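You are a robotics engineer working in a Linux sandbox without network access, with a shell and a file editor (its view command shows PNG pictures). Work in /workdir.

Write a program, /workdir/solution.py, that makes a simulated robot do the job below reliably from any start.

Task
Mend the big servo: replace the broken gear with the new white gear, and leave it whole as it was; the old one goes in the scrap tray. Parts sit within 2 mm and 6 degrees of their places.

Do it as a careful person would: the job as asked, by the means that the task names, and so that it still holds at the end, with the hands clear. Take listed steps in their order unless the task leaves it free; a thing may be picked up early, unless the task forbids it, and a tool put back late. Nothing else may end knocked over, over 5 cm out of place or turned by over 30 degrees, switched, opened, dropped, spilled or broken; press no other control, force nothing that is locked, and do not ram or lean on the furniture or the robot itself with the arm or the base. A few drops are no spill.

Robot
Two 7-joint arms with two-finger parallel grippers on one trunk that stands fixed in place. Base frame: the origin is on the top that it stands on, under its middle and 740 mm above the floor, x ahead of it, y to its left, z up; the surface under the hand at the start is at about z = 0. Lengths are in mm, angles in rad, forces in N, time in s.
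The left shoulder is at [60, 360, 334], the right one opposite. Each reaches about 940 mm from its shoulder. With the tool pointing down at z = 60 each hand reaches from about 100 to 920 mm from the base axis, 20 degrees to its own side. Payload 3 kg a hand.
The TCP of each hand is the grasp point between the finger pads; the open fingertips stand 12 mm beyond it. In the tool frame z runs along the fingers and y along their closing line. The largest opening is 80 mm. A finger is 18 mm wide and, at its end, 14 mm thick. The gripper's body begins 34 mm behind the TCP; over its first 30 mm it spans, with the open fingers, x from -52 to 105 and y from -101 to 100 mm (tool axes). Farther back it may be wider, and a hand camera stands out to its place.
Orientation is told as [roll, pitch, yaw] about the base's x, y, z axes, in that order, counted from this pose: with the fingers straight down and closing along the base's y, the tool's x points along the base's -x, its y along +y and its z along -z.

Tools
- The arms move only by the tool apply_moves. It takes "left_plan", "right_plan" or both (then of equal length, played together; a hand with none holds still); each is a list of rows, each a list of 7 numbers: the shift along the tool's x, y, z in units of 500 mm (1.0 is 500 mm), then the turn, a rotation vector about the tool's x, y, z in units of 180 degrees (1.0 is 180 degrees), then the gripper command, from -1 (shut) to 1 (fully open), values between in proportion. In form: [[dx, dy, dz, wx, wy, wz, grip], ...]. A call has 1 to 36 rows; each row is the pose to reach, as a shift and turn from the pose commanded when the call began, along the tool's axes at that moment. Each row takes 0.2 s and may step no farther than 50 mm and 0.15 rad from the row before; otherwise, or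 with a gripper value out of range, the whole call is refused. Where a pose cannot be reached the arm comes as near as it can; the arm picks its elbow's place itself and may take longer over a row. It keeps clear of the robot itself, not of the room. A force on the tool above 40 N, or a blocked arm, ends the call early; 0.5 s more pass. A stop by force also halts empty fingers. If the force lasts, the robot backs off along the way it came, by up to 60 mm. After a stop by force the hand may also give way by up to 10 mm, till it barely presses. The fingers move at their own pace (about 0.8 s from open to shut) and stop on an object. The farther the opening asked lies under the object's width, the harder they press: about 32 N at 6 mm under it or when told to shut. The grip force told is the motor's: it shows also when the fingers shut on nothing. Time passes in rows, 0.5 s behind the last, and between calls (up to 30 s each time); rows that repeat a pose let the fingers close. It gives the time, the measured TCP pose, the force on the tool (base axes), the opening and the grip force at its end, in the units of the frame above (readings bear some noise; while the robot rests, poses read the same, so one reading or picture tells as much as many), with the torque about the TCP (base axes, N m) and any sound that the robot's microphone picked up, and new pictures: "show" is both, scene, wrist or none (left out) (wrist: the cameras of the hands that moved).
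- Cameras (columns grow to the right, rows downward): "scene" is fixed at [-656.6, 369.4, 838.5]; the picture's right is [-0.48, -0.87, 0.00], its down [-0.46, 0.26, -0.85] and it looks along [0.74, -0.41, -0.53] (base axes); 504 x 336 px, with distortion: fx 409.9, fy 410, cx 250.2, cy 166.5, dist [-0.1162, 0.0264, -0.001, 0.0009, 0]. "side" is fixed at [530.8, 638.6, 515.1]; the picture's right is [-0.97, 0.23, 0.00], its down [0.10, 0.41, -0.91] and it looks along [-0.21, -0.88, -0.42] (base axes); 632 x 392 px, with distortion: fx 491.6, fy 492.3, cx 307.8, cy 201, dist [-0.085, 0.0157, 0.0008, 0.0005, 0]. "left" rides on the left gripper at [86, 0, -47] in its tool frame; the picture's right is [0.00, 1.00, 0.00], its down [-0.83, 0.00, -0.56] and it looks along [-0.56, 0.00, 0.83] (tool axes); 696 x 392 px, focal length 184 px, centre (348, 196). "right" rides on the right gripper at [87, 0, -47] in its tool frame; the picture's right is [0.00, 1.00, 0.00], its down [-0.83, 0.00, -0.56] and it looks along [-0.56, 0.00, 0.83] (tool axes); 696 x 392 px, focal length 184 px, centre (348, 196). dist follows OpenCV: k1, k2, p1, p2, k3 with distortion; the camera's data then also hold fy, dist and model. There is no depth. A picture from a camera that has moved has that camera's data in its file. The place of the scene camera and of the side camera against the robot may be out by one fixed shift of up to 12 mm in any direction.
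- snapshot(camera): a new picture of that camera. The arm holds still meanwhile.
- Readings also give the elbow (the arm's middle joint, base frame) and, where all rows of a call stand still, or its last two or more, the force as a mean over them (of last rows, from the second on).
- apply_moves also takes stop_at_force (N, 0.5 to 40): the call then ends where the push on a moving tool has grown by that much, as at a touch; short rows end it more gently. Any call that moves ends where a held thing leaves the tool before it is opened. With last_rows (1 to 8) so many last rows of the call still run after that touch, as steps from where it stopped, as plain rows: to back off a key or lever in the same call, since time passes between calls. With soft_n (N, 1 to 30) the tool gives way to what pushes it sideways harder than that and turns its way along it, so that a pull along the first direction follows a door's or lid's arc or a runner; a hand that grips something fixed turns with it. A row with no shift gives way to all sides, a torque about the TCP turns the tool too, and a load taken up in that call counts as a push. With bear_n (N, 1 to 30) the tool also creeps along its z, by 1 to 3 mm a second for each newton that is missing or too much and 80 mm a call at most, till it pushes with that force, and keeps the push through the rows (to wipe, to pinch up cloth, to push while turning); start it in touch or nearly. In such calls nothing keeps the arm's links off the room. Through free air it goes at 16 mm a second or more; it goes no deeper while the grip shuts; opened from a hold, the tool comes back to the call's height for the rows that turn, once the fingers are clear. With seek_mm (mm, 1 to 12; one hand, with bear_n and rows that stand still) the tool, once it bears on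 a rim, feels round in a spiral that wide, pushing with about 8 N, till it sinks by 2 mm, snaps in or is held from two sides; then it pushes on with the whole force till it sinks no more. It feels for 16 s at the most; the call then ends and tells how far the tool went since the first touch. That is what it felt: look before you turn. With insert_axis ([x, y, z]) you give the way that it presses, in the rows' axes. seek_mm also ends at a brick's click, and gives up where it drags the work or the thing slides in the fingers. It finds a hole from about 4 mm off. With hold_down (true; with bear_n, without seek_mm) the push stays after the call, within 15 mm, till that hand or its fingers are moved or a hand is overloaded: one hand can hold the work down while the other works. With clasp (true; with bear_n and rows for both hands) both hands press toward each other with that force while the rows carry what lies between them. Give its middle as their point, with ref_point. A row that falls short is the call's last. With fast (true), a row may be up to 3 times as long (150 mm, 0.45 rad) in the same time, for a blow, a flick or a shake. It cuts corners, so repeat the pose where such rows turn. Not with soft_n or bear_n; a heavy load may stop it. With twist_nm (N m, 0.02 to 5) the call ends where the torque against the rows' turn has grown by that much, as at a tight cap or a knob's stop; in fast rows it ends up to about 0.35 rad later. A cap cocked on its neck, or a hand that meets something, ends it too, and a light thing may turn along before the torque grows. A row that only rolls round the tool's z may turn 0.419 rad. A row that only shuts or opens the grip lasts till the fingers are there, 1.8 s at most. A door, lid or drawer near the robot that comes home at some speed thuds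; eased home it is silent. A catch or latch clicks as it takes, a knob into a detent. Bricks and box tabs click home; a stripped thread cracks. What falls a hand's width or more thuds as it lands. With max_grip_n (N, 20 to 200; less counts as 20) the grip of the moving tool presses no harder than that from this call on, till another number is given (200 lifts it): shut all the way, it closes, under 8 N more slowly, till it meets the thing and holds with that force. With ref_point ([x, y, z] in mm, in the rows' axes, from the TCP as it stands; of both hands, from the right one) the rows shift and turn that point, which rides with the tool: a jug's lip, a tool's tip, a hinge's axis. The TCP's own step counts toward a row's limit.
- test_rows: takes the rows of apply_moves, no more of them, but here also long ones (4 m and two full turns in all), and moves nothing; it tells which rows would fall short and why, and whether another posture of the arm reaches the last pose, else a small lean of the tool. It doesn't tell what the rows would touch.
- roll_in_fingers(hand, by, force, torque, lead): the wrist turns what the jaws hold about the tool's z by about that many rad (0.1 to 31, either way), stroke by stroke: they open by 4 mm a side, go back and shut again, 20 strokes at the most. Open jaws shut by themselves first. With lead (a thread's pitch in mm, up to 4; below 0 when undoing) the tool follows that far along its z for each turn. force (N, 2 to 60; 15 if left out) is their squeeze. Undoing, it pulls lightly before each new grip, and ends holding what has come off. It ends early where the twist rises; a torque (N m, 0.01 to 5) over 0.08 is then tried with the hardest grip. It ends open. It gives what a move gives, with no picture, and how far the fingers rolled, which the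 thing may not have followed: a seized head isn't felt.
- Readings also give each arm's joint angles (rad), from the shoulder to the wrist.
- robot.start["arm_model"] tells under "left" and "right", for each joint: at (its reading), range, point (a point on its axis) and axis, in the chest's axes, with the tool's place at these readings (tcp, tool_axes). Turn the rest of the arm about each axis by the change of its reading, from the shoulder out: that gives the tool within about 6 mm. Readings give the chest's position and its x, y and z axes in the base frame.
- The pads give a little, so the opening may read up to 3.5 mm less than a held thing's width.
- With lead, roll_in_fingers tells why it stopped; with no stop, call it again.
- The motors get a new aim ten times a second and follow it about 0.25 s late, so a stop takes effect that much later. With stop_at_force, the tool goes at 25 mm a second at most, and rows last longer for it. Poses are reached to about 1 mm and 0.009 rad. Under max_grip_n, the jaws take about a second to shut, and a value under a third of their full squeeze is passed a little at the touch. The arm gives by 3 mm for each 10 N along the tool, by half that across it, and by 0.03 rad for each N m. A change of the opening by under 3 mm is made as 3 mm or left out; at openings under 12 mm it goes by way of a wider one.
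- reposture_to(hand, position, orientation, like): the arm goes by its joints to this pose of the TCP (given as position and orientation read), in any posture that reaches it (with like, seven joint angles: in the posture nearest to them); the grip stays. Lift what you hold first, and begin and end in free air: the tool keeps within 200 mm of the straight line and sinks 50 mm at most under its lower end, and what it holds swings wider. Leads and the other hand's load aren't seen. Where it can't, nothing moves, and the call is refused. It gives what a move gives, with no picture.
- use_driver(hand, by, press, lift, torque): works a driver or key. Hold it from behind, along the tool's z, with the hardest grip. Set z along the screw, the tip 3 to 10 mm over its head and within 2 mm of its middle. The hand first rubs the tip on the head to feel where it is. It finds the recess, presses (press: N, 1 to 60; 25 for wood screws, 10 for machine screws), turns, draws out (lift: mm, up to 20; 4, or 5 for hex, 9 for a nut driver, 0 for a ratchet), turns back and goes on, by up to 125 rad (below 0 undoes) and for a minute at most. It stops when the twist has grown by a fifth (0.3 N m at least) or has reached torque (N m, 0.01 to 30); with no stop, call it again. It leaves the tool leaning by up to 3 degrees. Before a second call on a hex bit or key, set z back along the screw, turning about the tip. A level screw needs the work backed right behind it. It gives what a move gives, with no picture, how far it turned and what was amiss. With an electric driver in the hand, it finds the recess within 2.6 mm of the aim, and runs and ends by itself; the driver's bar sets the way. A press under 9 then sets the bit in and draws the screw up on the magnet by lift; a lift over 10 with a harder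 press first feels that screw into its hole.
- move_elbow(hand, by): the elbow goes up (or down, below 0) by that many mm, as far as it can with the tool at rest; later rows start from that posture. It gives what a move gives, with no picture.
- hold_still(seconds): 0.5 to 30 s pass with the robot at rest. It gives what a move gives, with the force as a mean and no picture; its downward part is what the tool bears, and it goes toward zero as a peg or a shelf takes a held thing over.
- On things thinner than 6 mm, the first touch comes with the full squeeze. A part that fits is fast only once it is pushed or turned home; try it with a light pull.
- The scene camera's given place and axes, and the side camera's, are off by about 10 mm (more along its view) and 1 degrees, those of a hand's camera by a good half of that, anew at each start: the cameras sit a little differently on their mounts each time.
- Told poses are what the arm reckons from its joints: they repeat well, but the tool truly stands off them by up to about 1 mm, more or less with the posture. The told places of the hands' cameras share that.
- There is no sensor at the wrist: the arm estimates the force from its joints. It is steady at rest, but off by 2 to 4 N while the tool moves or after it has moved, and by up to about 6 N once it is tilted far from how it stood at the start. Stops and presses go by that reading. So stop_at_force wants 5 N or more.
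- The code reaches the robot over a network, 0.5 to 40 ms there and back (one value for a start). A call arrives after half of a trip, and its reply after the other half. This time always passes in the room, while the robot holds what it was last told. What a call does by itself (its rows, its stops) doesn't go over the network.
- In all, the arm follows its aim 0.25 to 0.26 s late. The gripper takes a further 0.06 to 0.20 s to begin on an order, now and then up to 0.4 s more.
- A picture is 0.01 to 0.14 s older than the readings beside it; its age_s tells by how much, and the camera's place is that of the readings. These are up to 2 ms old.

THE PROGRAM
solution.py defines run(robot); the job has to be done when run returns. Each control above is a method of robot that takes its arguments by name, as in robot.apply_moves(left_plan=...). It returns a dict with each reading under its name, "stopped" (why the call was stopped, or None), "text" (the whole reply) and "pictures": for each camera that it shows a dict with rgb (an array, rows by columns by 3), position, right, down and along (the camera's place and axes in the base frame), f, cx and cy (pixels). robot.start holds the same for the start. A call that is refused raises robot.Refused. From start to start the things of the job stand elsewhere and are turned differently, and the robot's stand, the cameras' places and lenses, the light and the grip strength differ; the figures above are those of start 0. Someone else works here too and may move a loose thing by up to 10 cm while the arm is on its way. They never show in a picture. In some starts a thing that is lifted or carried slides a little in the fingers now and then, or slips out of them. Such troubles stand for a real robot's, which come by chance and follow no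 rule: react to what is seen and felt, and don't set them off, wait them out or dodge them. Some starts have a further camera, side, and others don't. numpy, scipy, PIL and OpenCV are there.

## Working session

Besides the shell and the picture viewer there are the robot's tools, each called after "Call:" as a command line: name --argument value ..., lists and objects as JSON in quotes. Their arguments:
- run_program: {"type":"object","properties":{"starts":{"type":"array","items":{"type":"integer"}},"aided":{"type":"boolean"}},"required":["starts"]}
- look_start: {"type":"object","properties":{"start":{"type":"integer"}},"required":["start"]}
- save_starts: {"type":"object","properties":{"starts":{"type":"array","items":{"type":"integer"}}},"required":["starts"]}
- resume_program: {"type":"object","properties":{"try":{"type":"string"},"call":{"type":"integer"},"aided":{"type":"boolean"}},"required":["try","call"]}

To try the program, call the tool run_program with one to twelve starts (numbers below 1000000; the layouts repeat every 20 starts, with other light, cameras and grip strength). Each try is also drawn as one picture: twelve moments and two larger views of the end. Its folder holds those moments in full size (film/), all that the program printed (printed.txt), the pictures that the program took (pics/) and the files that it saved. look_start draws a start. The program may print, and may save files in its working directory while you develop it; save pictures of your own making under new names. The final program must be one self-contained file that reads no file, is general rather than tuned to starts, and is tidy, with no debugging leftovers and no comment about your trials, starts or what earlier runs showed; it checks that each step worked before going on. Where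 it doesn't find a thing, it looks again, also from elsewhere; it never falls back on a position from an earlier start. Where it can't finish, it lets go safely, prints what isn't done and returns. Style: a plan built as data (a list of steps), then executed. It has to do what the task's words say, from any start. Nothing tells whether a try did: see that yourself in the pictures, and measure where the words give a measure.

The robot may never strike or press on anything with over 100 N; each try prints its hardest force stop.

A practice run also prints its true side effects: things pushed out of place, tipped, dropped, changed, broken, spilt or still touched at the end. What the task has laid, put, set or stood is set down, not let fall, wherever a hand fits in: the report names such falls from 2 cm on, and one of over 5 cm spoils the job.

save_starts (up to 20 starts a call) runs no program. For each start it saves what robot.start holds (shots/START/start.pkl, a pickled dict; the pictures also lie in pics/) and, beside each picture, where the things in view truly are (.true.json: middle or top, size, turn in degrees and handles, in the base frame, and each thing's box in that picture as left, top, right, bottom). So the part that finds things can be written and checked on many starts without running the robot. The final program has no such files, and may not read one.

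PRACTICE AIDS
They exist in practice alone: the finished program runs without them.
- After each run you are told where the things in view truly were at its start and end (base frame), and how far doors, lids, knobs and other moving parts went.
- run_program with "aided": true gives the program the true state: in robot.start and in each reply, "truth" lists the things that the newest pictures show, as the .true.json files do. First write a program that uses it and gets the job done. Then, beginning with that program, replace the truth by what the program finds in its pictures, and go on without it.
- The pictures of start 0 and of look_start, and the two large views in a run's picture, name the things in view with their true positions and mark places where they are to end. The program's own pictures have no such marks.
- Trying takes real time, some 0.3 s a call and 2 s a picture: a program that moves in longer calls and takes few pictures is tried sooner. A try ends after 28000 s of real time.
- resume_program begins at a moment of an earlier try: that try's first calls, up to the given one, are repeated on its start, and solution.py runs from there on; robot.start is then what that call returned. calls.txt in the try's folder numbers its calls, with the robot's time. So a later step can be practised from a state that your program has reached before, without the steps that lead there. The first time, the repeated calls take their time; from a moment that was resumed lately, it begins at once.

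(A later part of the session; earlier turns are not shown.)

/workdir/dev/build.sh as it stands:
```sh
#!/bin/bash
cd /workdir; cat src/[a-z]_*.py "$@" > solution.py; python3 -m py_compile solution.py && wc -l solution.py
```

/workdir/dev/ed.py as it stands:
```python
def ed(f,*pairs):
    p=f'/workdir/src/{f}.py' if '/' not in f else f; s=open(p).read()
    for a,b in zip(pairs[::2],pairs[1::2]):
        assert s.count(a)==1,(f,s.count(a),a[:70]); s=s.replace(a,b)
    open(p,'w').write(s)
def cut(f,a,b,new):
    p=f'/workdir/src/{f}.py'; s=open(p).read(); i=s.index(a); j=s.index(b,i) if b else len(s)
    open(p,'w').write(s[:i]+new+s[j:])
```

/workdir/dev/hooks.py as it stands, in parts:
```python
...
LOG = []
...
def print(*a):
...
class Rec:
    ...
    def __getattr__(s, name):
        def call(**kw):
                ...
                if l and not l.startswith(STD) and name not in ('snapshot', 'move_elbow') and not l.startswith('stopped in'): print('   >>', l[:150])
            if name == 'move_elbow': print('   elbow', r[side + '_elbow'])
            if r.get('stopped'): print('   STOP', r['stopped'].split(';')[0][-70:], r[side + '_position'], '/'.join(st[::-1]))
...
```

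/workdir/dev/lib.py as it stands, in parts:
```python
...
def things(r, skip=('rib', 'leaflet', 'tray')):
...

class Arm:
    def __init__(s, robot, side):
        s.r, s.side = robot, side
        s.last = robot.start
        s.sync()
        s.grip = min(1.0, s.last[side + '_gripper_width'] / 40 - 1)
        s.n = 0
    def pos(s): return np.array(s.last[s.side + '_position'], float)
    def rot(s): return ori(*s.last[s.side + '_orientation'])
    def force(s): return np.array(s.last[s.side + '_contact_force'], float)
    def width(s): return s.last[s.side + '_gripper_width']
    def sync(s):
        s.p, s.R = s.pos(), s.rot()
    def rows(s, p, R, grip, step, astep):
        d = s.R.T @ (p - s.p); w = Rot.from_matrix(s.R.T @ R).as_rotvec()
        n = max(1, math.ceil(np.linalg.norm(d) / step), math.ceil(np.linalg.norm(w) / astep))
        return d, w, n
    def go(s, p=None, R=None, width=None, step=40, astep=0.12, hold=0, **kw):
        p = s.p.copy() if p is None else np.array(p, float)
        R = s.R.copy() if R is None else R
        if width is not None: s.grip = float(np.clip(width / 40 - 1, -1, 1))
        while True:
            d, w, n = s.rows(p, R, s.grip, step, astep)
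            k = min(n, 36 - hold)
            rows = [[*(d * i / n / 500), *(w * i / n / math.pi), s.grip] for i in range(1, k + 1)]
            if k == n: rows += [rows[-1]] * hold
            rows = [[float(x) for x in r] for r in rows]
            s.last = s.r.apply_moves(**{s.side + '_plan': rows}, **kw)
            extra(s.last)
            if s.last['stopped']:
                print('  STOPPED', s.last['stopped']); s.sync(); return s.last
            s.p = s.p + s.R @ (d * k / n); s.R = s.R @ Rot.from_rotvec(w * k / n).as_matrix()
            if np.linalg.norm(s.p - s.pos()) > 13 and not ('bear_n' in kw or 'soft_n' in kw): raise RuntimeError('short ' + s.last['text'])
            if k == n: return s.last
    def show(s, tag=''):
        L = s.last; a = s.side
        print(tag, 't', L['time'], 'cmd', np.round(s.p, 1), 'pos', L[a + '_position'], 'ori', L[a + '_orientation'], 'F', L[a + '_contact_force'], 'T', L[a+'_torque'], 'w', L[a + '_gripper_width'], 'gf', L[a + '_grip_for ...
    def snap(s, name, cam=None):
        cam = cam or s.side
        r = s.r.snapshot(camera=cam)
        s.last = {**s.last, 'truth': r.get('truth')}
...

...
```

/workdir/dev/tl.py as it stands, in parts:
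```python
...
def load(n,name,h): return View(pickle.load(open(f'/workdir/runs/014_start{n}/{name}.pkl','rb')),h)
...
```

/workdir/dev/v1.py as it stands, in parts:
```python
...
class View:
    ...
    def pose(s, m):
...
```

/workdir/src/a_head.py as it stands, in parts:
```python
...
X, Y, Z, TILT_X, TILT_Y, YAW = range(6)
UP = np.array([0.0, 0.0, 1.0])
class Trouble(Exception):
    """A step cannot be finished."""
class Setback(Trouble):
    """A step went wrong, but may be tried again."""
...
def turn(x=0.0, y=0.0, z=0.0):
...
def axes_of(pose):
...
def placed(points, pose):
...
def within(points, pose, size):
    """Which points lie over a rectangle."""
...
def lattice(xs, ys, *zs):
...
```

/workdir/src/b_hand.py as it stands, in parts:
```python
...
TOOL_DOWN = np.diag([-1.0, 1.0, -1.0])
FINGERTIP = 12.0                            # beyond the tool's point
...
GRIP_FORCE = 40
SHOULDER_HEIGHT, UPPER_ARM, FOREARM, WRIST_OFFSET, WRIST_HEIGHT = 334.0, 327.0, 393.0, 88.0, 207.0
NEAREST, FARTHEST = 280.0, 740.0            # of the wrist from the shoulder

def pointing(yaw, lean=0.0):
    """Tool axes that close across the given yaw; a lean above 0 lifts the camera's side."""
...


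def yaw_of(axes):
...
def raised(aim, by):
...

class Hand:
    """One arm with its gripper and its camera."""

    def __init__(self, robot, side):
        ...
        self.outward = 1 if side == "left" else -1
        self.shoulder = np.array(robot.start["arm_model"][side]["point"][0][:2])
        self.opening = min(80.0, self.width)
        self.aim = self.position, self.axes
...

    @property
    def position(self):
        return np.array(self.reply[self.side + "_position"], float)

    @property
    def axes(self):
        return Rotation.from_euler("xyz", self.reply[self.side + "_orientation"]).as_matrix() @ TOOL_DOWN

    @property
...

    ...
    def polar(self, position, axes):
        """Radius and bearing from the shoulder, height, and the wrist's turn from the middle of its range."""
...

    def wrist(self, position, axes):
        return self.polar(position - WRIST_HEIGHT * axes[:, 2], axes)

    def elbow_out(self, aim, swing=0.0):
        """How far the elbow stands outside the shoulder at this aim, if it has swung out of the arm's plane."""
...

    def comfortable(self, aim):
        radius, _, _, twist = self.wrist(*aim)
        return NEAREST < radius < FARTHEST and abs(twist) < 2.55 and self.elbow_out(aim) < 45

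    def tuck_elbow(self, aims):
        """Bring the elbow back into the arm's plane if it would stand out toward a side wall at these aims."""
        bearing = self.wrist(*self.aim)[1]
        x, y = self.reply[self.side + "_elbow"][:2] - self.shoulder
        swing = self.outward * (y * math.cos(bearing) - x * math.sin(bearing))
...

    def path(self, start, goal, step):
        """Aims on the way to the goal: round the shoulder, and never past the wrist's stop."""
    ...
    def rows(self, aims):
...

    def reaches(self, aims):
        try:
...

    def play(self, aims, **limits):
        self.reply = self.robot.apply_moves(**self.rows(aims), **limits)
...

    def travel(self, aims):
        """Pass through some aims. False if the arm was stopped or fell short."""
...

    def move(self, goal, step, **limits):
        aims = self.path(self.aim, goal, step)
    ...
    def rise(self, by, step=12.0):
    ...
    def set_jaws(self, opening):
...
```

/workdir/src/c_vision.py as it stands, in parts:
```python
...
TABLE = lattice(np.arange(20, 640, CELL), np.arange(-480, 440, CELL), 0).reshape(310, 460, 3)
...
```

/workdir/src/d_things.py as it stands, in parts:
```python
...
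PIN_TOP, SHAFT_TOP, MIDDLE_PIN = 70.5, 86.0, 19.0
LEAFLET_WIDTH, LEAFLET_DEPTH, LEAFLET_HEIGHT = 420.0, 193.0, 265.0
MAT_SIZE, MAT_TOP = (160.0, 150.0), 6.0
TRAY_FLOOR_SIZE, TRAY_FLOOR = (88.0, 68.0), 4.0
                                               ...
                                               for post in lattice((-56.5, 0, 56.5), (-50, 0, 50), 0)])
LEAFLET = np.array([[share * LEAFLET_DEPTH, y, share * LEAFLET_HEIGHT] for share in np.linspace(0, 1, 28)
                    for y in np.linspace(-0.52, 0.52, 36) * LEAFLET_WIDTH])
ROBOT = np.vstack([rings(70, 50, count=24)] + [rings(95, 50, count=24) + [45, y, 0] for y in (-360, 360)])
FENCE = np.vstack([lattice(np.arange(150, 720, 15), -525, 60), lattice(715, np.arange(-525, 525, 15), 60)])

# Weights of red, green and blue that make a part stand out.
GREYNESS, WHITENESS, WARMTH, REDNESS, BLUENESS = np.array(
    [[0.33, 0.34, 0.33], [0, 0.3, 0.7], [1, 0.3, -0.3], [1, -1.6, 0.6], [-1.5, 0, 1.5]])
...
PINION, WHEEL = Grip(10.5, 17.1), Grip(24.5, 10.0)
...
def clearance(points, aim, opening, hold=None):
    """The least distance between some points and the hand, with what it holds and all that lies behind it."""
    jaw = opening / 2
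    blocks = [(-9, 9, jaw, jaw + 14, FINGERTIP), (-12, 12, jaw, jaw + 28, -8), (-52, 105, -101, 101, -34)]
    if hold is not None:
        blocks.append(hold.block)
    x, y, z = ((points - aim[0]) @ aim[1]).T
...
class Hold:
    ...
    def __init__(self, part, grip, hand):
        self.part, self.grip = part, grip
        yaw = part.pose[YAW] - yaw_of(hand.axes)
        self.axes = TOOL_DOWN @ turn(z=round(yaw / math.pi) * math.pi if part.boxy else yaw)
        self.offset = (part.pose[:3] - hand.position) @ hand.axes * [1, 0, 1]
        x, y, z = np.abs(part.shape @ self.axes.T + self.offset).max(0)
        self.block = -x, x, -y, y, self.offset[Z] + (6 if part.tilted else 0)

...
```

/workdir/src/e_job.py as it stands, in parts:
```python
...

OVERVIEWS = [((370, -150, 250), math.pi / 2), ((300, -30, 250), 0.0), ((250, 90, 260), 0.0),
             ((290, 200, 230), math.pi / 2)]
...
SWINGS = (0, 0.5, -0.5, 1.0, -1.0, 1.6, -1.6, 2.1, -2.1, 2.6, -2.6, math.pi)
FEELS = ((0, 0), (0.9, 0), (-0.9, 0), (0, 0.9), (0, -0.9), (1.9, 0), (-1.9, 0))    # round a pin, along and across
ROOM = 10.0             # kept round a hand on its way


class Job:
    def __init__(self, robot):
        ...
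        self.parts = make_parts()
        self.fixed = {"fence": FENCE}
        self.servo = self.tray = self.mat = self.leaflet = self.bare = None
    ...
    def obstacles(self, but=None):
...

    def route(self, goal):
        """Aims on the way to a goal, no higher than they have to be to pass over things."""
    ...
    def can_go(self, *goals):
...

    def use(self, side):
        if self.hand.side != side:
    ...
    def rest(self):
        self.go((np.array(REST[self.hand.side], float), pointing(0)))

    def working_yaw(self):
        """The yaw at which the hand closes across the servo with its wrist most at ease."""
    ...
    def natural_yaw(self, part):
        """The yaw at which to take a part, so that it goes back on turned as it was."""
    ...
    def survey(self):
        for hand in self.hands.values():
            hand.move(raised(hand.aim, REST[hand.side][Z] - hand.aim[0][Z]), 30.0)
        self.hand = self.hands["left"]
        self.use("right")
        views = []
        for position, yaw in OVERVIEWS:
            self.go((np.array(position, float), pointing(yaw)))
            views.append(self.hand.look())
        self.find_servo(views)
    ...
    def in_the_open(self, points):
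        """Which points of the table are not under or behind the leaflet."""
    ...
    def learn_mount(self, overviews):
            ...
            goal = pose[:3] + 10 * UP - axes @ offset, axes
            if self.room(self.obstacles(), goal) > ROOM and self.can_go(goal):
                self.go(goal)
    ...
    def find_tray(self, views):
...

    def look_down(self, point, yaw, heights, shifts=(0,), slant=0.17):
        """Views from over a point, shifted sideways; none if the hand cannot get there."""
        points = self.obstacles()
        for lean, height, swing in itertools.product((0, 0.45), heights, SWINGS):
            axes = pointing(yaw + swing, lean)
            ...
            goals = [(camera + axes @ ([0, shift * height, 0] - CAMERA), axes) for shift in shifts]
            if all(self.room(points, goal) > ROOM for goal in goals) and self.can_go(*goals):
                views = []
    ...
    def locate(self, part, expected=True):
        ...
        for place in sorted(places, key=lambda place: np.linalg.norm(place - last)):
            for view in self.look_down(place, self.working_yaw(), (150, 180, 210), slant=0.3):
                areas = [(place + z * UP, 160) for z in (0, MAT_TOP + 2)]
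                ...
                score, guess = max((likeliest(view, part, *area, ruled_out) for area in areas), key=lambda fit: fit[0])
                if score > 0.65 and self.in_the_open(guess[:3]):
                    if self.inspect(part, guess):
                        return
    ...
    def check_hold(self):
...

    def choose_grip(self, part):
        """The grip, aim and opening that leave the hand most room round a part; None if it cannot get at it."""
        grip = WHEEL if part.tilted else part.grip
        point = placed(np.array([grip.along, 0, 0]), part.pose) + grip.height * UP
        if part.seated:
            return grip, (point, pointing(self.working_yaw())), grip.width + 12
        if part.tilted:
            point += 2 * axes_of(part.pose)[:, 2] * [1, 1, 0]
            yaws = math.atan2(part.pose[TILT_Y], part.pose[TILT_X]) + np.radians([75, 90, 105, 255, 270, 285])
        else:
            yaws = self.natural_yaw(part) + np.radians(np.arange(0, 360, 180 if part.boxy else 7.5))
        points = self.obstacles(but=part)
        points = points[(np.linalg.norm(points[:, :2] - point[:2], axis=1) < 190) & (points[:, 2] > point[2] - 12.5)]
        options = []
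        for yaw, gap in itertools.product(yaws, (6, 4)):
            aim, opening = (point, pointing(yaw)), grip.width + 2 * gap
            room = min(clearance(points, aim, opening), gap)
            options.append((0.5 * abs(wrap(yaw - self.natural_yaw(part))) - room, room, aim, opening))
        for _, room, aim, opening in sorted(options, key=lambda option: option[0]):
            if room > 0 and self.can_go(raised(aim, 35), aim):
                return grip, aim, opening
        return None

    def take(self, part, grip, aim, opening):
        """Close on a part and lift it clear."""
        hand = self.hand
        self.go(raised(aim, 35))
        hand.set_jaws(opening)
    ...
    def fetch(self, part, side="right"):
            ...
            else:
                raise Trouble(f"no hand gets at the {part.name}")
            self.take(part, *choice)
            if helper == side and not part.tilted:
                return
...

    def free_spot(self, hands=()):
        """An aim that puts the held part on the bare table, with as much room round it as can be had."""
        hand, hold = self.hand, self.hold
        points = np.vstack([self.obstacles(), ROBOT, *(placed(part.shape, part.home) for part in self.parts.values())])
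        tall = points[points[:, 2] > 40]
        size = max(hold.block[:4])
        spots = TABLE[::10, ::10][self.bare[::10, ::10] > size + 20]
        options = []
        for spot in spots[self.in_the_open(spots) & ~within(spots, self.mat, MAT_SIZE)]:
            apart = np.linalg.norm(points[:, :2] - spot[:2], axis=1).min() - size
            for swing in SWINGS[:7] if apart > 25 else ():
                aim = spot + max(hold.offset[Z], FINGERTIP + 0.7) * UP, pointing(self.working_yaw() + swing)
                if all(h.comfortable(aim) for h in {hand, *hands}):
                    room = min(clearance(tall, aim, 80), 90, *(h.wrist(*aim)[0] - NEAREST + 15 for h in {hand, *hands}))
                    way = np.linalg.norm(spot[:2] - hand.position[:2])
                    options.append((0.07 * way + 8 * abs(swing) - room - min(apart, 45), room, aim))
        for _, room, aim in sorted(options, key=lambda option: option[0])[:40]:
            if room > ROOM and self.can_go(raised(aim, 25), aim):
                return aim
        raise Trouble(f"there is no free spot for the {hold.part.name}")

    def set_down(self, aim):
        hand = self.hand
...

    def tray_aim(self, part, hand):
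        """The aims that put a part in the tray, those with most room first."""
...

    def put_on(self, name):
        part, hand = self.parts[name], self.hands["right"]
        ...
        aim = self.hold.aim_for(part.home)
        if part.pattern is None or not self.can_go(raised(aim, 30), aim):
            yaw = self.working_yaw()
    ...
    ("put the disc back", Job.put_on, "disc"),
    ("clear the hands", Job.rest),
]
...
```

```bash
cd /workdir; cp -r src old/src_ctx3; cat > /tmp/e1.py <<'E'
exec(open('/workdir/dev/ed.py').read())
cut('b_hand','SHOULDER_HEIGHT, UPPER_ARM','def pointing','''WRIST_HEIGHT = 207.0                        # behind the tool's point
NEAREST, FARTHEST = 270.0, 770.0            # of the wrist from the shoulder
SIDE_ROOM, FRONT_ROOM = 145.0, 560.0        # how far an arm may stand out beside and ahead of its shoulder
BALL = 55.0                                 # radius of the balls that stand for the elbow and the wrist
ROOM = 10.0                                 # kept round a hand on its way


''')
ed('b_hand','''class Hand:
''','''class Arm:
    """The joints and links of one arm, after the robot's own model of them."""

    def __init__(self, model, chest):
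        self.zero, self.limits = np.array(model["at"]), np.array(model["range"])
        self.points, self.hinges = np.array(model["point"]) + chest, np.array(model["axis"])
        self.tool = np.array(model["tcp"]) + chest, np.array(model["tool_axes"]).T

    def skeleton(self, joints):
        """A point on the axis of each joint, these axes, and the tool's aim."""
        place, axes, points, hinges = np.zeros(3), np.eye(3), [], []
        spins = Rotation.from_rotvec(self.hinges * (joints - self.zero)[:, None]).as_matrix()
        for spin, point, hinge in zip(spins, self.points, self.hinges):
            points.append(place + axes @ point)
            hinges.append(axes @ hinge)
            place, axes = place + axes @ (point - spin @ point), axes @ spin
        return np.array(points), np.array(hinges), (place + axes @ self.tool[0], axes @ self.tool[1])

    def follow(self, joints, aims, swivel=True):
        """The joint angles at each aim, each time with the least change; the upper arm may be kept from swivelling."""
        for position, axes in aims:
            for _ in range(6):
                points, hinges, tool = self.skeleton(joints)
                miss = np.r_[(position - tool[0]) / 1000, Rotation.from_matrix(axes @ tool[1].T).as_rotvec()]
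                if np.linalg.norm(miss) < 0.002:
                    break
                rates = np.c_[np.cross(hinges, tool[0] - points) / 1000, hinges].T * [1, 1, swivel, 1, 1, 1, 1]
                joints = joints + rates.T @ np.linalg.solve(rates @ rates.T + 1e-4 * np.eye(6), miss)
            yield joints

    def to_upright(self, joints, aim):
        """The postures, a short step apart, that bring the elbow into the arm's plane while the tool stays."""
        count = round(abs(joints[2]) / 0.25 + 0.3)
        step = joints[2] / max(count, 1) * np.array([1, 0, -1, 0, 0, 0, 0])
        postures = [joints]
        for _ in range(count):
            postures += self.follow(postures[-1] + step, [aim], swivel=False)
        return postures

    def at_ease(self, joints, points=()):
        """Whether a posture is off the joints' stops, and clear of a side wall and of some points."""
        (shoulder, _, _, elbow, _, wrist, flange), hinges, _ = self.skeleton(joints)
        balls = np.array([elbow + 57 * hinges[3], elbow - 57 * hinges[3], (elbow + 2 * wrist) / 3,
                          wrist, wrist - 60 * hinges[5], flange - 100 * hinges[6] * np.sign(hinges[6][Z] * -1)])
        return np.abs(joints[:, None] - self.limits).min() > 0.02 \\
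            and (np.clip(joints, *self.limits.T) == joints).all() \\
            and (np.sign(shoulder[Y]) * (balls - shoulder)[:, Y] + BALL < SIDE_ROOM).all() \\
            and np.linalg.norm(balls[:, None] - np.reshape(points, (-1, 3)), axis=-1).min(initial=1000) > BALL + ROOM


class Hand:
''')
ed('b_hand','''        (shoulder, _, _, elbow, _, wrist, flange), hinges, _ = self.skeleton(joints)
        balls = np.array([elbow + 57 * hinges[3], elbow - 57 * hinges[3], (elbow + 2 * wrist) / 3,
                          wrist, wrist - 60 * hinges[5], flange - 100 * hinges[6] * np.sign(hinges[6][Z] * -1)])
        return np.abs(joints[:, None] - self.limits).min() > 0.02 \\
            and (np.clip(joints, *self.limits.T) == joints).all() \\
''','''        (shoulder, _, _, elbow, _, wrist, _), hinges, _ = self.skeleton(joints)
        balls = np.array([elbow + 57 * hinges[3], elbow - 57 * hinges[3], (elbow + 2 * wrist) / 3,
                          wrist, wrist - 60 * hinges[5]])
        return ((joints[:, None] - self.limits) * [1, -1] > 0.02).all() \\
''')
ed('b_hand','''        self.shoulder = np.array(robot.start["arm_model"][side]["point"][0][:2])
''','''        self.arm = Arm(robot.start["arm_model"][side], robot.start["chest position"])
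        self.shoulder = self.arm.points[0, :2]
''','''    @property
    def force(self):''','''    @property
    def joints(self):
        return np.array(self.reply[self.side + "_joint angles"], float)

    @property
    def force(self):''')
cut('b_hand','    def elbow_out','    def path(','''    def comfortable(self, aim):
        """A quick judgement of whether the arm can work at an aim."""
        radius, _, _, twist = self.wrist(*aim)
        x, y = aim[0][:2] - self.shoulder
        return NEAREST < radius < FARTHEST and abs(twist) < 2.75 and x < FRONT_ROOM \\
            and self.outward * y < SIDE_ROOM - 110

''')
cut('b_hand','    def reaches','    def play(','''    def reaches(self, aims, points):
        """Whether the arm can pass through some aims, clear of some points and of the robot itself."""
        aims = aims[::-1][::max(2, math.ceil(len(aims) / 34))][::-1]
        postures = self.arm.follow(self.arm.to_upright(self.joints, self.aim)[-1], aims, swivel=False)
        try:
            return all(self.arm.at_ease(joints, points) for joints in postures) \\
                and "every row is in reach" in self.robot.test_rows(**self.rows(aims))["text"]
        except self.robot.Refused:
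            return False

''')
cut('b_hand','    def travel','    def move(','''    def easy_stretch(self, aims):
        """How many of the aims the arm passes before its elbow has drifted too far."""
        return len(list(itertools.takewhile(self.arm.at_ease, self.arm.follow(self.joints, aims))))

    def raise_elbow(self):
        position, axes = self.aim
        orientation = Rotation.from_matrix(axes @ TOOL_DOWN).as_euler("xyz")
        with contextlib.suppress(self.robot.Refused):
            for joints in self.arm.to_upright(self.joints, self.aim)[1:]:
                self.reply = self.robot.reposture_to(hand=self.side, position=position.tolist(),
                                                     orientation=orientation.tolist(), like=joints.tolist())

    def travel(self, aims):
        """Pass through some aims. False if the arm was stopped or fell short."""
        while aims:
            if not self.easy_stretch(aims[:1]):
                self.raise_elbow()
            count = max(1, self.easy_stretch(aims[:16]))
            if not self.play(aims[:count]):
                return False
            aims = aims[count:]
        return True

''')
ed('d_things','LEAFLET_WIDTH, LEAFLET_DEPTH, LEAFLET_HEIGHT = 420.0, 193.0, 265.0','LEAFLET_WIDTH, LEAFLET_HEIGHT = 420.0, 265.0')
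cut('d_things','LEAFLET = np','ROBOT = ','''LEAFLET = np.array([[x, y, np.interp(x, (0, 130, 150, 205), (0, LEAFLET_HEIGHT + 3, LEAFLET_HEIGHT + 3, 0))]
                    for x in np.arange(0, 206, 5) for y in np.linspace(-0.52, 0.52, 32) * LEAFLET_WIDTH])
''')
cut('d_things','FENCE = ','\n# Weights','')
ed('d_things','''    blocks = [(-9, 9, jaw, jaw + 14, FINGERTIP), (-12, 12, jaw, jaw + 28, -8), (-52, 105, -101, 101, -34)]
''','''    blocks = [(-9, 9, jaw, jaw + 14, FINGERTIP), (-12, 12, jaw, jaw + 28, -8),
              (-52, 52, -101, 101, -34), (0, 105, -35, 35, -34)]
''','''        yaw = part.pose[YAW] - yaw_of(hand.axes)
        self.axes = TOOL_DOWN @ turn(z=round(yaw / math.pi) * math.pi if part.boxy else yaw)
''','''        self.lean, self.height = math.asin(hand.aim[1][Z, X]), hand.position[Z] - part.pose[Z]
        self.makeshift = part.tilted or abs(self.lean) > 0.1    # good only for moving the part to a better spot
        yaw = part.pose[YAW] - yaw_of(hand.axes)
        self.axes = pointing(0, self.lean).T @ turn(z=round(yaw / math.pi) * math.pi if part.boxy else yaw)
''','(6 if part.tilted else 0)','(6 if self.makeshift else 0)')

cut('e_job','OVERVIEWS = ','\n# Looks','''OVERVIEW_HEIGHT = LEAFLET_HEIGHT + FINGERTIP + 15
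OVERVIEWS = [(400, -130, math.pi / 2), (300, -30, 0.0), (250, 90, 0.0), (290, 200, math.pi / 2)]    # x, y, yaw
REST = np.array([480.0, 0.0, 120.0])    # from the shoulder
''')
ed('e_job','''ROOM = 10.0             # kept round a hand on its way
''','''LEANS = (0, 0.45, -0.25)
''','''self.fixed = {"fence": FENCE}''','''self.fixed = {"robot": ROBOT}''')
cut('e_job','    def route(','    def use(','''    def route(self, start, goal):
        """Aims on the way to a goal, no higher than they have to be to pass over things."""
        hand, points = self.hand, self.obstacles()
        lowest = min(start[0][Z], goal[0][Z])
        aims = [(np.r_[start[0][:2], lowest], start[1])]
        aims += hand.path(aims[0], (np.r_[goal[0][:2], lowest], goal[1]), 25.0)
        needs = np.array([next((lift for lift in range(0, 300, 8) if self.room(points, raised(aim, lift)) > ROOM), 300)
                          for aim in aims], float)
        needs = np.maximum(needs, np.maximum(np.r_[needs[1:], 0], np.r_[0, needs[:-1]]))
        needs[[0, -1]] = np.maximum(needs[[0, -1]], [start[0][Z] - lowest, goal[0][Z] - lowest])
        index = np.arange(len(aims))
        aims = [raised(aim, (needs - 25 * np.abs(index - i)).max()) for i, aim in enumerate(aims)]
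        return hand.path(start, aims[0], 25.0) + aims[1:] + hand.path(aims[-1], goal, 25.0)

    def way(self, goal, *further):
        """A route that the arm can follow to a goal and on from there, if need be by way of the servo; or None."""
        hand = self.hand
        if not all(hand.comfortable(aim) for aim in (goal, *further)):
            return None
        onward = [aim for pair in zip((goal, *further), further) for aim in hand.path(*pair, 25.0)]
        hubs = [] if self.servo is None else [(self.servo[:3] + 160 * UP, pointing(self.working_yaw()))]
        for stops in ([hand.aim, goal], [hand.aim, *hubs, goal]):
            aims = [aim for leg in zip(stops, stops[1:]) for aim in self.route(*leg)]
            if hand.reaches(aims + onward, self.fixed.get("leaflet", ())):
                return aims
        return None

    def go(self, goal):
        arrived = self.hand.travel(self.way(goal) or self.route(self.hand.aim, goal))
        self.check_hold()
        if not arrived:
            raise Setback(f"the {self.hand.side} hand was stopped on its way")

''')
ed('e_job','self.go((np.array(REST[self.hand.side], float), pointing(0)))','self.go((self.hand.arm.points[0] + REST, pointing(0)))',
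'''        for hand in self.hands.values():
            hand.move(raised(hand.aim, REST[hand.side][Z] - hand.aim[0][Z]), 30.0)
''','''        for hand in self.hands.values():
            hand.rise(max(0, OVERVIEW_HEIGHT - hand.aim[0][Z]))
''','''        for position, yaw in OVERVIEWS:
            self.go((np.array(position, float), pointing(yaw)))
''','''        for x, y, yaw in OVERVIEWS:
            self.go((np.array([x, y, OVERVIEW_HEIGHT]), pointing(yaw)))
''','> ROOM and self.can_go(goal):','> ROOM and self.way(goal):',
'''    def look_down(self, point, yaw, heights, shifts=(0,), slant=0.17):''','''    def look_down(self, point, yaw, heights, shifts=(0,), slants=(0.17, 0.5)):''',
'for lean, height, swing in itertools.product((0, 0.45), heights, SWINGS):','for slant, lean, height, swing in itertools.product(slants, LEANS[:2], heights, SWINGS):',
'and self.can_go(*goals):','and self.way(*goals):','slant=0.3)','slants=(0.3,))')
ed('e_job','''                if score > 0.65 and self.in_the_open(guess[:3]):
''','''                scrapped = part.name == "white gear" and within(guess[:3], self.tray, TRAY_FLOOR_SIZE)
                if score > 0.65 and self.in_the_open(guess[:3]) and not scrapped:
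''')
cut('e_job','    def choose_grip','    def take(','''    def choose_grip(self, part):
        """The grip, aim and opening that leave the hand most room round a part; None if it cannot get at it."""
        grip = WHEEL if part.tilted else part.grip
        tip = placed(np.array([grip.along, 0, 0]), part.pose) + (grip.height - FINGERTIP) * UP
        if part.seated:
            return grip, (tip + FINGERTIP * UP, pointing(self.working_yaw())), grip.width + 12
        if part.tilted:
            tip += 2 * axes_of(part.pose)[:, 2] * [1, 1, 0]
            best = math.atan2(part.pose[TILT_Y], part.pose[TILT_X]) + math.pi / 2
            turns = [(best + half + skew, 0, 3 * abs(skew)) for half in (0, math.pi) for skew in np.arange(-2, 3) / 4]
        else:
            turns = [(self.natural_yaw(part) + skew, lean, 0.5 * abs(skew) + 30 * abs(lean)) for lean in LEANS
                     for skew in np.radians(np.arange(-180, 180, 180 if part.boxy else 15 if lean else 7.5))]
        points = self.obstacles(but=part)
        points = points[(np.linalg.norm(points[:, :2] - tip[:2], axis=1) < 300) & (points[:, Z] > tip[Z] - 0.5)]
        options = []
        for yaw, lean, cost in turns:
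            axes = pointing(yaw, lean)
            aim = tip + 2.5 * abs(lean) * UP - axes @ [-15 * lean, 0, FINGERTIP], axes
            room, gap = max((min(clearance(points, aim, grip.width + 2 * gap), gap), gap) for gap in (6, 4))
            options.append((cost - room, room, aim, grip.width + 2 * gap))
        for _, room, aim, opening in sorted(options, key=lambda option: option[0]):
            if room > 0 and self.way(raised(aim, 35), aim):
                return grip, aim, opening
        return None

''')
ed('e_job','if helper == side and not part.tilted:','if helper == side and not self.hold.makeshift:',
'raise Trouble(f"no hand gets at','raise Setback(f"no hand gets at')
cut('e_job','    def free_spot','    def set_down','''    def free_spot(self, hands=()):
        """An aim that puts the held part on the bare table, well within reach and with room round it."""
        hand, hold, hands = self.hand, self.hold, {self.hand, *hands}
        points = np.vstack([self.obstacles(), *(placed(part.shape, part.home) for part in self.parts.values())])
        tall = points[points[:, Z] > 40]
        size = max(hold.block[:4])
        spots = TABLE[::10, ::10][self.bare[::10, ::10] > size + 20]
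        options = []
        for spot in spots[self.in_the_open(spots) & ~within(spots, self.mat, MAT_SIZE)]:
            apart, from_tall = (np.linalg.norm(near[:, :2] - spot[:2], axis=1).min() - size for near in (points, tall))
            ease = min(80, from_tall - 30, *(each.leeway(spot) for each in hands))
            cost = 0.07 * np.linalg.norm(spot[:2] - hand.position[:2]) - ease - min(apart, 45)
            for swing in SWINGS[:7] if apart > 25 and ease > 0 else ():
                aim = spot + max(hold.height, FINGERTIP + 0.7) * UP, pointing(self.working_yaw() + swing, hold.lean)
                options.append((cost + 8 * abs(swing), aim))
        for _, aim in sorted(options, key=lambda option: option[0]):
            if clearance(tall, aim, 80) > ROOM and self.way(raised(aim, 25), aim):
                return aim
        raise Trouble(f"there is no free spot for the {hold.part.name}")

''')
cut('b_hand','    def comfortable','    def path(','''    def leeway(self, point):
        """How far a point lies inside the area that the wrist can work over."""
        x, y = point[:2] - self.shoulder
        radius = math.hypot(x, y)
        return min(radius - NEAREST, FARTHEST - radius, FRONT_ROOM - x, SIDE_ROOM - 110 - self.outward * y)

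    def comfortable(self, aim):
        """A quick judgement of whether the arm can work at an aim."""
        wrist = aim[0] - WRIST_HEIGHT * aim[1][:, Z]
        return self.leeway(wrist) > 0 and abs(self.polar(wrist, aim[1])[3]) < 2.75

''')
cut('b_hand','    def wrist(','    def leeway','')
cut('e_job','    def tray_aim','    def put_on','''    def tray_aims(self, part, hand):
        """The aims at which a hand puts a part in the tray, those with most room first."""
        points = self.obstacles(but=part)
        aims = [(point, pointing(self.tray[YAW] + yaw)) for yaw in np.radians(np.arange(0, 360, 15))
                for point in placed(lattice((0, -12, 12), (0, -8, 8), TRAY_FLOOR + part.grip.height), self.tray)]
        rooms = [(clearance(points, aim, part.grip.width + 9), aim) for aim in aims
                 if hand.comfortable(aim) and hand.leeway(aim[0]) > 25]
        return [aim for room, aim in sorted(rooms, key=lambda option: -option[0]) if room > 5]

    def in_tray(self, part):
        """Look where the tray stands, and whether a part lies in it."""
        self.use("right")
        self.hand.set_jaws(80)
        self.find_tray(self.look_down(self.tray[:3], self.working_yaw(), (170, 200), (-0.15, 0.15)))
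        if part.seated:
            return False
        self.locate(part)
        return within(part.pose[:3], self.tray, TRAY_FLOOR_SIZE)

    def scrap(self, name):
        part = self.parts[name]
        if self.in_tray(part):
            return
        self.fetch(part, "right" if self.tray_aims(part, self.hand) else "left")
        aim = next((aim for aim in self.tray_aims(part, self.hand) if self.way(raised(aim, 25), aim)), None)
        if aim is None:
            raise Setback("the hand does not reach into the tray")
        self.set_down(aim)
        if not self.in_tray(part):
            raise Setback(f"the {name} is not in the tray")

''')
ed('e_job','if part.pattern is None or not self.can_go(raised(aim, 30), aim):','if part.pattern is None or not self.way(raised(aim, 30), aim):',
'''    ("clear the hands"''','''    ("see that the broken gear is still in the tray", Job.scrap, "broken gear"),
    ("clear the hands"''')
ed('/workdir/dev/hooks.py',"if name == 'move_elbow': print('   elbow', r[side + '_elbow'])","if name == 'reposture_to': print('   elbow', r[side + '_elbow'], 'off', (np.array(r[side + '_joint angles']) - kw['like']).round(2), (np.array(r[side + '_position']) - kw['position']).round(1), 'dt %.1f' % (r['time'] - LOG[-2]['time']))")
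E
python3 /tmp/e1.py && dev/build.sh dev/hooks.py; grep -n "can_go\|FENCE\|\.wrist(" src/*.py; python3 - <<'E'
import pickle,numpy as np
for n in range(20):
    s=pickle.load(open(f'/workdir/shots/{n}/start.pkl','rb')); print(n,np.round(s['right_position']),np.round(s['left_position']),end=' ; ' if n%2==0 else '\n')
E
```

```text
1291 solution.py
0 [ 432. -383.  315.] [661.  28. 361.] ; 1 [ 531. -156.  303.] [539. 251. 303.]
2 [ 546. -178.  369.] [535. 265. 306.] ; 3 [ 509. -250.  373.] [532. 175. 270.]
4 [ 526. -154.  284.] [479. 198. 322.] ; 5 [ 540. -306.  290.] [666. 192. 315.]
6 [ 627. -245.  296.] [602. 262. 334.] ; 7 [ 589. -262.  328.] [556. 332. 316.]
8 [ 540. -198.  327.] [484. 287. 273.] ; 9 [ 539. -333.  287.] [625. 108. 316.]
10 [ 547. -135.  343.] [528. 300. 292.] ; 11 [ 623. -221.  363.] [489. 180. 331.]
12 [ 631. -239.  368.] [631. 272. 373.] ; 13 [ 568. -257.  275.] [471. 233. 353.]
14 [ 527. -164.  324.] [579. 330. 300.] ; 15 [ 494. -182.  277.] [543. 241. 270.]
16 [ 575. -278.  292.] [498. 231. 286.] ; 17 [ 389. -366.  346.] [532.  44. 368.]
18 [ 528. -217.  318.] [581. 259. 311.] ; 19 [ 632. -213.  370.] [493. 281. 335.]
```

```bash
cd /workdir; cat > dev/q7.py <<'E'
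import pickle,time,glob
for f in sorted(glob.glob('/workdir/src/[a-e]_*.py')): exec(open(f).read())
class Rb:
    start=pickle.load(open('/workdir/shots/0/start.pkl','rb')); Refused=KeyError
    def test_rows(s,**k): return {'text':'every row is in reach'}
j=Job(Rb())
for side in ('right','left'):
    h=j.hand=j.hands[side]; s=-h.outward
    print(side,h.shoulder, h.arm.skeleton(h.joints)[2][0].round(1), h.position)
    def ok(g):
        aims=h.path(h.aim,g,25)
        q=list(h.arm.follow(h.arm.to_upright(h.joints,h.aim)[-1],aims,swivel=False))[-1]
        e=np.linalg.norm(h.arm.skeleton(q)[2][0]-g[0])
        return h.comfortable(g),bool(h.arm.at_ease(q)),round(e,1),q.round(2)
    t=time.time()
    for x,y,yaw in OVERVIEWS: print(ok((np.array([x,s*y,OVERVIEW_HEIGHT]),pointing(s*yaw))))
    print('rest',ok((h.arm.points[0]+REST,pointing(0))))
    for g in [((203,-67*s,90),1.57*s,0),((188,-118*s,17),1.57*s,0),((188,-118*s,52),1.57*s,0),((188,-118*s,52),1.1*s,0.45),((188,-118*s,52),1.57*s,0.45),((188,-118*s,52),0.3*s,0.45),((160,-160*s,52),1.1*s,0.45),((350,-300*s,17),0,0),((450,-380*s,17),0,0),((300,350*s,17),1.57*s,0)]:
        print(g,ok((np.array(g[0],float),pointing(g[1],g[2]))))
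    t=time.time(); w=j.way((np.array([253,0,120.]),pointing(1.57*s))); print(w and len(w),time.time()-t)
E
python3 dev/q7.py
```

```text
right [  60.  -360.1] [ 431.6 -383.   314.6] [ 431.9 -382.9  314.8]
(np.True_, True, np.float64(0.6), array([ 0.58, -0.37,  0.01,  2.57,  0.01,  0.94, -0.98]))
(np.True_, True, np.float64(0.7), array([ 0.93, -0.38,  0.01,  2.58,  0.01,  0.94,  0.94]))
(np.True_, True, np.float64(0.6), array([ 1.16, -0.13,  0.01,  2.33,  0.  ,  0.94,  1.17]))
(np.True_, True, np.float64(0.6), array([ 1.17,  0.21,  0.01,  1.91, -0.  ,  1.03, -0.39]))
rest (np.True_, True, np.float64(0.5), array([-0.02, -0.26,  0.01,  2.04,  0.  ,  1.36, -0.  ]))
((203, -67, 90), 1.57, 0) (np.True_, True, np.float64(0.9), array([ 1.1 , -0.04,  0.01,  2.95,  0.  ,  0.23, -0.46]))
((188, -118, 17), 1.57, 0) (np.True_, False, np.float64(0.9), array([ 1.07,  0.27,  0.01,  3.03,  0.02, -0.16, -0.5 ]))
((188, -118, 52), 1.57, 0) (np.True_, False, np.float64(0.9), array([ 1.06,  0.07,  0.01,  3.08, -0.02, -0.  , -0.48]))
((188, -118, 52), 1.1, 0.45) (np.True_, True, np.float64(0.7), array([ 1.07,  0.14,  0.01,  2.8 , -0.01,  0.66, -0.  ]))
((188, -118, 52), 1.57, 0.45) (np.True_, True, np.float64(0.7), array([ 1.13,  0.13,  0.01,  2.82, -0.31,  0.63, -0.14]))
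((188, -118, 52), 0.3, 0.45) (np.True_, True, np.float64(0.0), array([0.99, 0.12, 0.01, 2.84, 0.52, 0.6 , 0.21]))
((160, -160, 52), 1.1, 0.45) (np.True_, True, np.float64(0.7), array([1.09, 0.05, 0.01, 2.95, 0.  , 0.59, 0.  ]))
((350, -300, 17), 0, 0) (np.True_, True, np.float64(0.0), array([ 0.2 ,  0.28,  0.01,  2.97,  0.04, -0.11,  0.18]))
((450, -380, 17), 0, 0) (np.True_, True, np.float64(1.2), array([-0.08,  0.36,  0.01,  2.7 , -0.05,  0.08, -0.02]))
((300, 350, 17), 1.57, 0) (np.True_, True, np.float64(0.9), array([ 1.24,  1.07,  0.01,  1.22, -0.02,  0.86, -0.32]))
21 0.00810098648071289
left [ 60.  359.9] [660.9  27.  361.9] [661.2  27.5 361.3]
(np.True_, True, np.float64(0.6), array([ 0.62, -0.37, -0.02,  2.57, -0.01,  0.94, -0.97]))
(np.True_, True, np.float64(0.6), array([ 0.96, -0.38, -0.02,  2.58, -0.01,  0.94,  0.95]))
(np.True_, True, np.float64(0.4), array([ 1.19, -0.13, -0.02,  2.33, -0.  ,  0.94,  1.17]))
(np.True_, True, np.float64(0.4), array([ 1.2 ,  0.21, -0.02,  1.91,  0.01,  1.03, -0.39]))
rest (np.True_, True, np.float64(0.5), array([ 0.03, -0.26, -0.02,  2.04, -0.01,  1.36,  0.01]))
((203, 67, 90), -1.57, 0) (np.True_, True, np.float64(0.7), array([ 1.14, -0.04, -0.02,  2.95, -0.  ,  0.23, -0.45]))
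((188, 118, 17), -1.57, 0) (np.True_, True, np.float64(0.1), array([ 1.44,  0.32, -0.02,  2.82,  1.58,  0.01, -1.74]))
((188, 118, 52), -1.57, 0) (np.True_, False, np.float64(1.2), array([ 1.11,  0.07, -0.02,  3.08,  0.02, -0.  , -0.5 ]))
((188, 118, 52), -1.1, 0.45) (np.True_, True, np.float64(0.6), array([ 1.11,  0.14, -0.02,  2.8 , -0.  ,  0.66, -0.01]))
((188, 118, 52), -1.57, 0.45) (np.True_, True, np.float64(0.6), array([ 1.17,  0.13, -0.02,  2.82, -0.3 ,  0.63, -0.15]))
((188, 118, 52), -0.3, 0.45) (np.True_, True, np.float64(0.0), array([ 1.03,  0.12, -0.02,  2.84,  0.52,  0.6 ,  0.21]))
((160, 160, 52), -1.1, 0.45) (np.True_, True, np.float64(0.7), array([ 1.13,  0.05, -0.02,  2.95,  0.01,  0.59, -0.  ]))
((350, 300, 17), 0, 0) (np.True_, True, np.float64(0.1), array([ 0.21,  0.28, -0.02,  2.97, -0.06, -0.11,  0.25]))
((450, 380, 17), 0, 0) (np.True_, True, np.float64(0.0), array([-0.01,  0.36, -0.02,  2.7 ,  0.1 ,  0.08, -0.13]))
((300, -350, 17), -1.57, 0) (np.True_, True, np.float64(0.5), array([ 1.26,  1.07, -0.02,  1.22,  0.03,  0.86, -0.34]))
22 0.007873058319091797
```

```bash
cd /workdir; cat > /tmp/e2.py <<'E'
exec(open('/workdir/dev/ed.py').read())
ed('b_hand','1e-4 * np.eye(6)','1e-3 * np.eye(6)')
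cut('b_hand','    def reaches','    def play(','''    def reaches(self, aims, points):
        """Whether the arm can pass through some aims, clear of some points and of the robot itself."""
        aims = aims[::-1][::max(2, math.ceil(len(aims) / 34))][::-1]
        postures = self.arm.follow(self.arm.to_upright(self.joints, self.aim)[-1], [self.aim, *aims], swivel=False)
        eases = [self.arm.at_ease(joints, points) for joints in postures]
        try:
            return eases[-1] and eases == sorted(eases) \\
                and "every row is in reach" in self.robot.test_rows(**self.rows(aims))["text"]
        except self.robot.Refused:
            return False

''')
E
python3 /tmp/e2.py && dev/build.sh dev/hooks.py; python3 dev/q7.py | cut -c1-130 | sed -n '7,12p;24,28p'; cat > dev/ev.sh <<'E'
#!/bin/bash
# notable events of a run
cd /workdir/runs; for d in $(ls -d ${1}_start* | sort -V); do echo "== $d"; grep -hE "${3:-SLID|MOVED|STOP|thud|setback|Stopped|Error|False|lower left|leant|>> [^h]}" $d/out.txt | sed -E 's/ +/ /g; s/\.0([],])/\1/g; s/\/(go|travel|play|move|rise)//g' | cut -c1-170 | head -${2:-10}; done
E
```

```text
1292 solution.py
((203, -67, 90), 1.57, 0) (np.True_, True, np.float64(1.0), array([ 1.1 , -0.04,  0.01,  2.95,  0.  ,  0.23, -0.46]))
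((188, -118, 17), 1.57, 0) (np.True_, False, np.float64(1.2), array([ 1.08,  0.27,  0.01,  3.03,  0.02, -0.16, -0.5 ]))
((188, -118, 52), 1.57, 0) (np.True_, False, np.float64(1.2), array([ 1.06,  0.07,  0.01,  3.08, -0.02, -0.  , -0.48]))
((188, -118, 52), 1.1, 0.45) (np.True_, True, np.float64(0.9), array([ 1.07,  0.14,  0.01,  2.8 , -0.01,  0.66, -0.  ]))
((188, -118, 52), 1.57, 0.45) (np.True_, True, np.float64(0.9), array([ 1.13,  0.13,  0.01,  2.82, -0.31,  0.63, -0.14]))
((188, -118, 52), 0.3, 0.45) (np.True_, True, np.float64(0.0), array([0.99, 0.12, 0.01, 2.84, 0.52, 0.6 , 0.21]))
((203, 67, 90), -1.57, 0) (np.True_, True, np.float64(0.9), array([ 1.14, -0.04, -0.02,  2.95, -0.  ,  0.23, -0.45]))
((188, 118, 17), -1.57, 0) (np.True_, False, np.float64(0.1), array([ 1.1 ,  0.27, -0.02,  3.03, -0.04, -0.16, -0.46]))
((188, 118, 52), -1.57, 0) (np.True_, False, np.float64(0.4), array([ 1.11,  0.07, -0.02,  3.08,  0.01, -0.  , -0.49]))
((188, 118, 52), -1.1, 0.45) (np.True_, True, np.float64(0.7), array([ 1.11,  0.13, -0.02,  2.8 , -0.  ,  0.66, -0.01]))
((188, 118, 52), -1.57, 0.45) (np.True_, True, np.float64(0.7), array([ 1.17,  0.13, -0.02,  2.82, -0.3 ,  0.63, -0.15]))
```

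Call:
run_program --starts '[7,9,10,17]' --aided true

```text
start 7: the program ran to its end; ended at 523 s after 1275 calls; force stops 0; side effects: none; picture: runs/021_start7/film.png
truly, at the start (base frame, mm): white gear middle [232.0, 224.0, 15.0], turned -97.0 degrees; gear cover middle [253.0, 50.0, 63.0], turned -90.0 degrees; servo disc middle [253.0, 33.0, 84.0], turned -90.0 degrees; scrap tray top [289.0, -88.0, 4.0], turned 107.0 degrees; number six rib middle [487.0, 483.0, 18.0], turned -180.0 degrees; number three rib middle [454.0, 476.0, 18.0], turned 180.0 degrees; servo leaflet middle [527.0, -9.0, 133.0], turned -87.0 degrees; number eight rib middle [421.0, 487.0, 18.0], turned -180.0 degrees; number one rib middle [388.0, 471.0, 18.0], turned 180.0 degrees; number five rib middle [355.0, 480.0, 18.0], turned -180.0 degrees; number nine rib middle [322.0, 489.0, 18.0], turned -180.0 degrees; number two rib middle [289.0, 474.0, 18.0], turned -180.0 degrees
truly, at the end (base frame, mm): black gear middle [253.0, 52.0, 53.0], turned -90.0 degrees; white gear middle [-32.0, 202.0, 5.0], turned -87.0 degrees; brass gear middle [180.0, -61.0, 5.0], turned -90.0 degrees; output gear middle [340.0, -180.0, 12.0], turned -92.0 degrees; gear cover middle [400.0, -341.0, 15.0], turned -90.0 degrees; servo disc middle [140.0, 160.0, 5.0], turned -90.0 degrees; broken gear middle [282.0, -90.0, 9.0], turned 179.0 degrees; scrap tray top [289.0, -88.0, 4.0], turned 107.0 degrees
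calls 354 cpu 46 setbacks 1 | [352] Stopped: the white gear is nowhere to be seen. Not done: put the white gear on; put the brass gear back; put the output gear back; put the cover back; put the disc back; see that the broken gear is still in the tray; clear the hands

start 9: the program ran to its end; ended at 655 s after 628 calls; force stops 0; side effects: none; picture: runs/021_start9/film.png
truly, at the start (base frame, mm): white gear middle [255.0, 143.0, 15.0], turned -65.0 degrees; gear cover middle [203.0, 0.0, 63.0], turned -90.0 degrees; servo disc middle [203.0, -17.0, 84.0], turned -90.0 degrees; scrap tray top [148.0, -212.0, 4.0], turned -78.0 degrees; servo leaflet middle [460.0, -32.0, 133.0], turned -96.0 degrees
truly, at the end (base frame, mm): white gear middle [203.0, -17.0, 58.0], turned -67.0 degrees; gear cover middle [203.0, 0.0, 63.0], turned -90.0 degrees; servo disc middle [203.0, -17.0, 84.0], turned -91.0 degrees; broken gear middle [148.0, -211.0, 9.0], turned -138.0 degrees; scrap tray top [148.0, -212.0, 4.0], turned -78.0 degrees
calls 494 cpu 17 setbacks 3 | [494] The servo is mended.

start 10: the program ran to its end; ended at 391 s after 773 calls; force stops 0; side effects: none; picture: runs/021_start10/film.png
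truly, at the start (base frame, mm): white gear middle [182.0, 217.0, 11.0], turned -105.0 degrees; gear cover middle [203.0, 50.0, 63.0], turned -90.0 degrees; servo disc middle [203.0, 33.0, 84.0], turned -90.0 degrees; scrap tray top [310.0, -43.0, 4.0], turned -68.0 degrees; servo leaflet middle [507.0, -69.0, 133.0], turned -96.0 degrees; number six rib middle [437.0, 483.0, 18.0], turned -180.0 degrees; number three rib middle [404.0, 476.0, 18.0], turned -180.0 degrees; number eight rib middle [371.0, 487.0, 18.0], turned -180.0 degrees; number one rib middle [338.0, 472.0, 18.0], turned -180.0 degrees; number five rib middle [305.0, 481.0, 18.0], turned -180.0 degrees; number nine rib middle [272.0, 490.0, 18.0], turned -180.0 degrees; scrap tray middle [310.0, -43.0, 10.0], turned -68.0 degrees; number two rib middle [239.0, 474.0, 18.0], turned -180.0 degrees
truly, at the end (base frame, mm): black gear middle [203.0, 52.0, 53.0], turned -90.0 degrees; white gear middle [182.0, 217.0, 11.0], turned -105.0 degrees; brass gear middle [390.0, 137.0, 5.0], turned -95.0 degrees; output gear middle [100.0, 161.0, 12.0], turned -90.0 degrees; ball bearing middle [100.0, 161.0, 8.0], turned -90.0 degrees; gear cover middle [200.0, -99.0, 15.0], turned -90.0 degrees; servo disc middle [380.0, 260.0, 5.0], turned -89.0 degrees; broken gear middle [318.0, -39.0, 9.0], turned -158.0 degrees; scrap tray top [310.0, -43.0, 4.0], turned -68.0 degrees
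calls 247 cpu 22 setbacks 6 | [245] Stopped: too many setbacks. Not done: put the white gear on; put the brass gear back; put the output gear back; put the cover back; put the disc back; see that the broken gear is still in the tray; clear the hands

start 17: the program ran to its end; ended at 539 s after 535 calls; force stops 0; side effects: none; picture: runs/021_start17/film.png
truly, at the start (base frame, mm): white gear middle [280.0, 169.0, 11.0], turned -78.0 degrees; gear cover middle [203.0, 0.0, 63.0], turned -90.0 degrees; servo disc middle [203.0, -17.0, 84.0], turned -90.0 degrees; scrap tray top [192.0, -244.0, 4.0], turned -52.0 degrees; servo leaflet middle [471.0, -92.0, 133.0], turned -99.0 degrees; scrap tray middle [192.0, -244.0, 10.0], turned -52.0 degrees
truly, at the end (base frame, mm): white gear middle [203.0, -17.0, 58.0], turned -70.0 degrees; gear cover middle [203.0, 0.0, 63.0], turned -90.0 degrees; servo disc middle [203.0, -17.0, 84.0], turned -90.0 degrees; broken gear middle [197.0, -238.0, 9.0], turned -142.0 degrees; scrap tray top [192.0, -244.0, 4.0], turned -52.0 degrees
calls 409 cpu 13 setbacks 0 | [409] The servo is mended.
```

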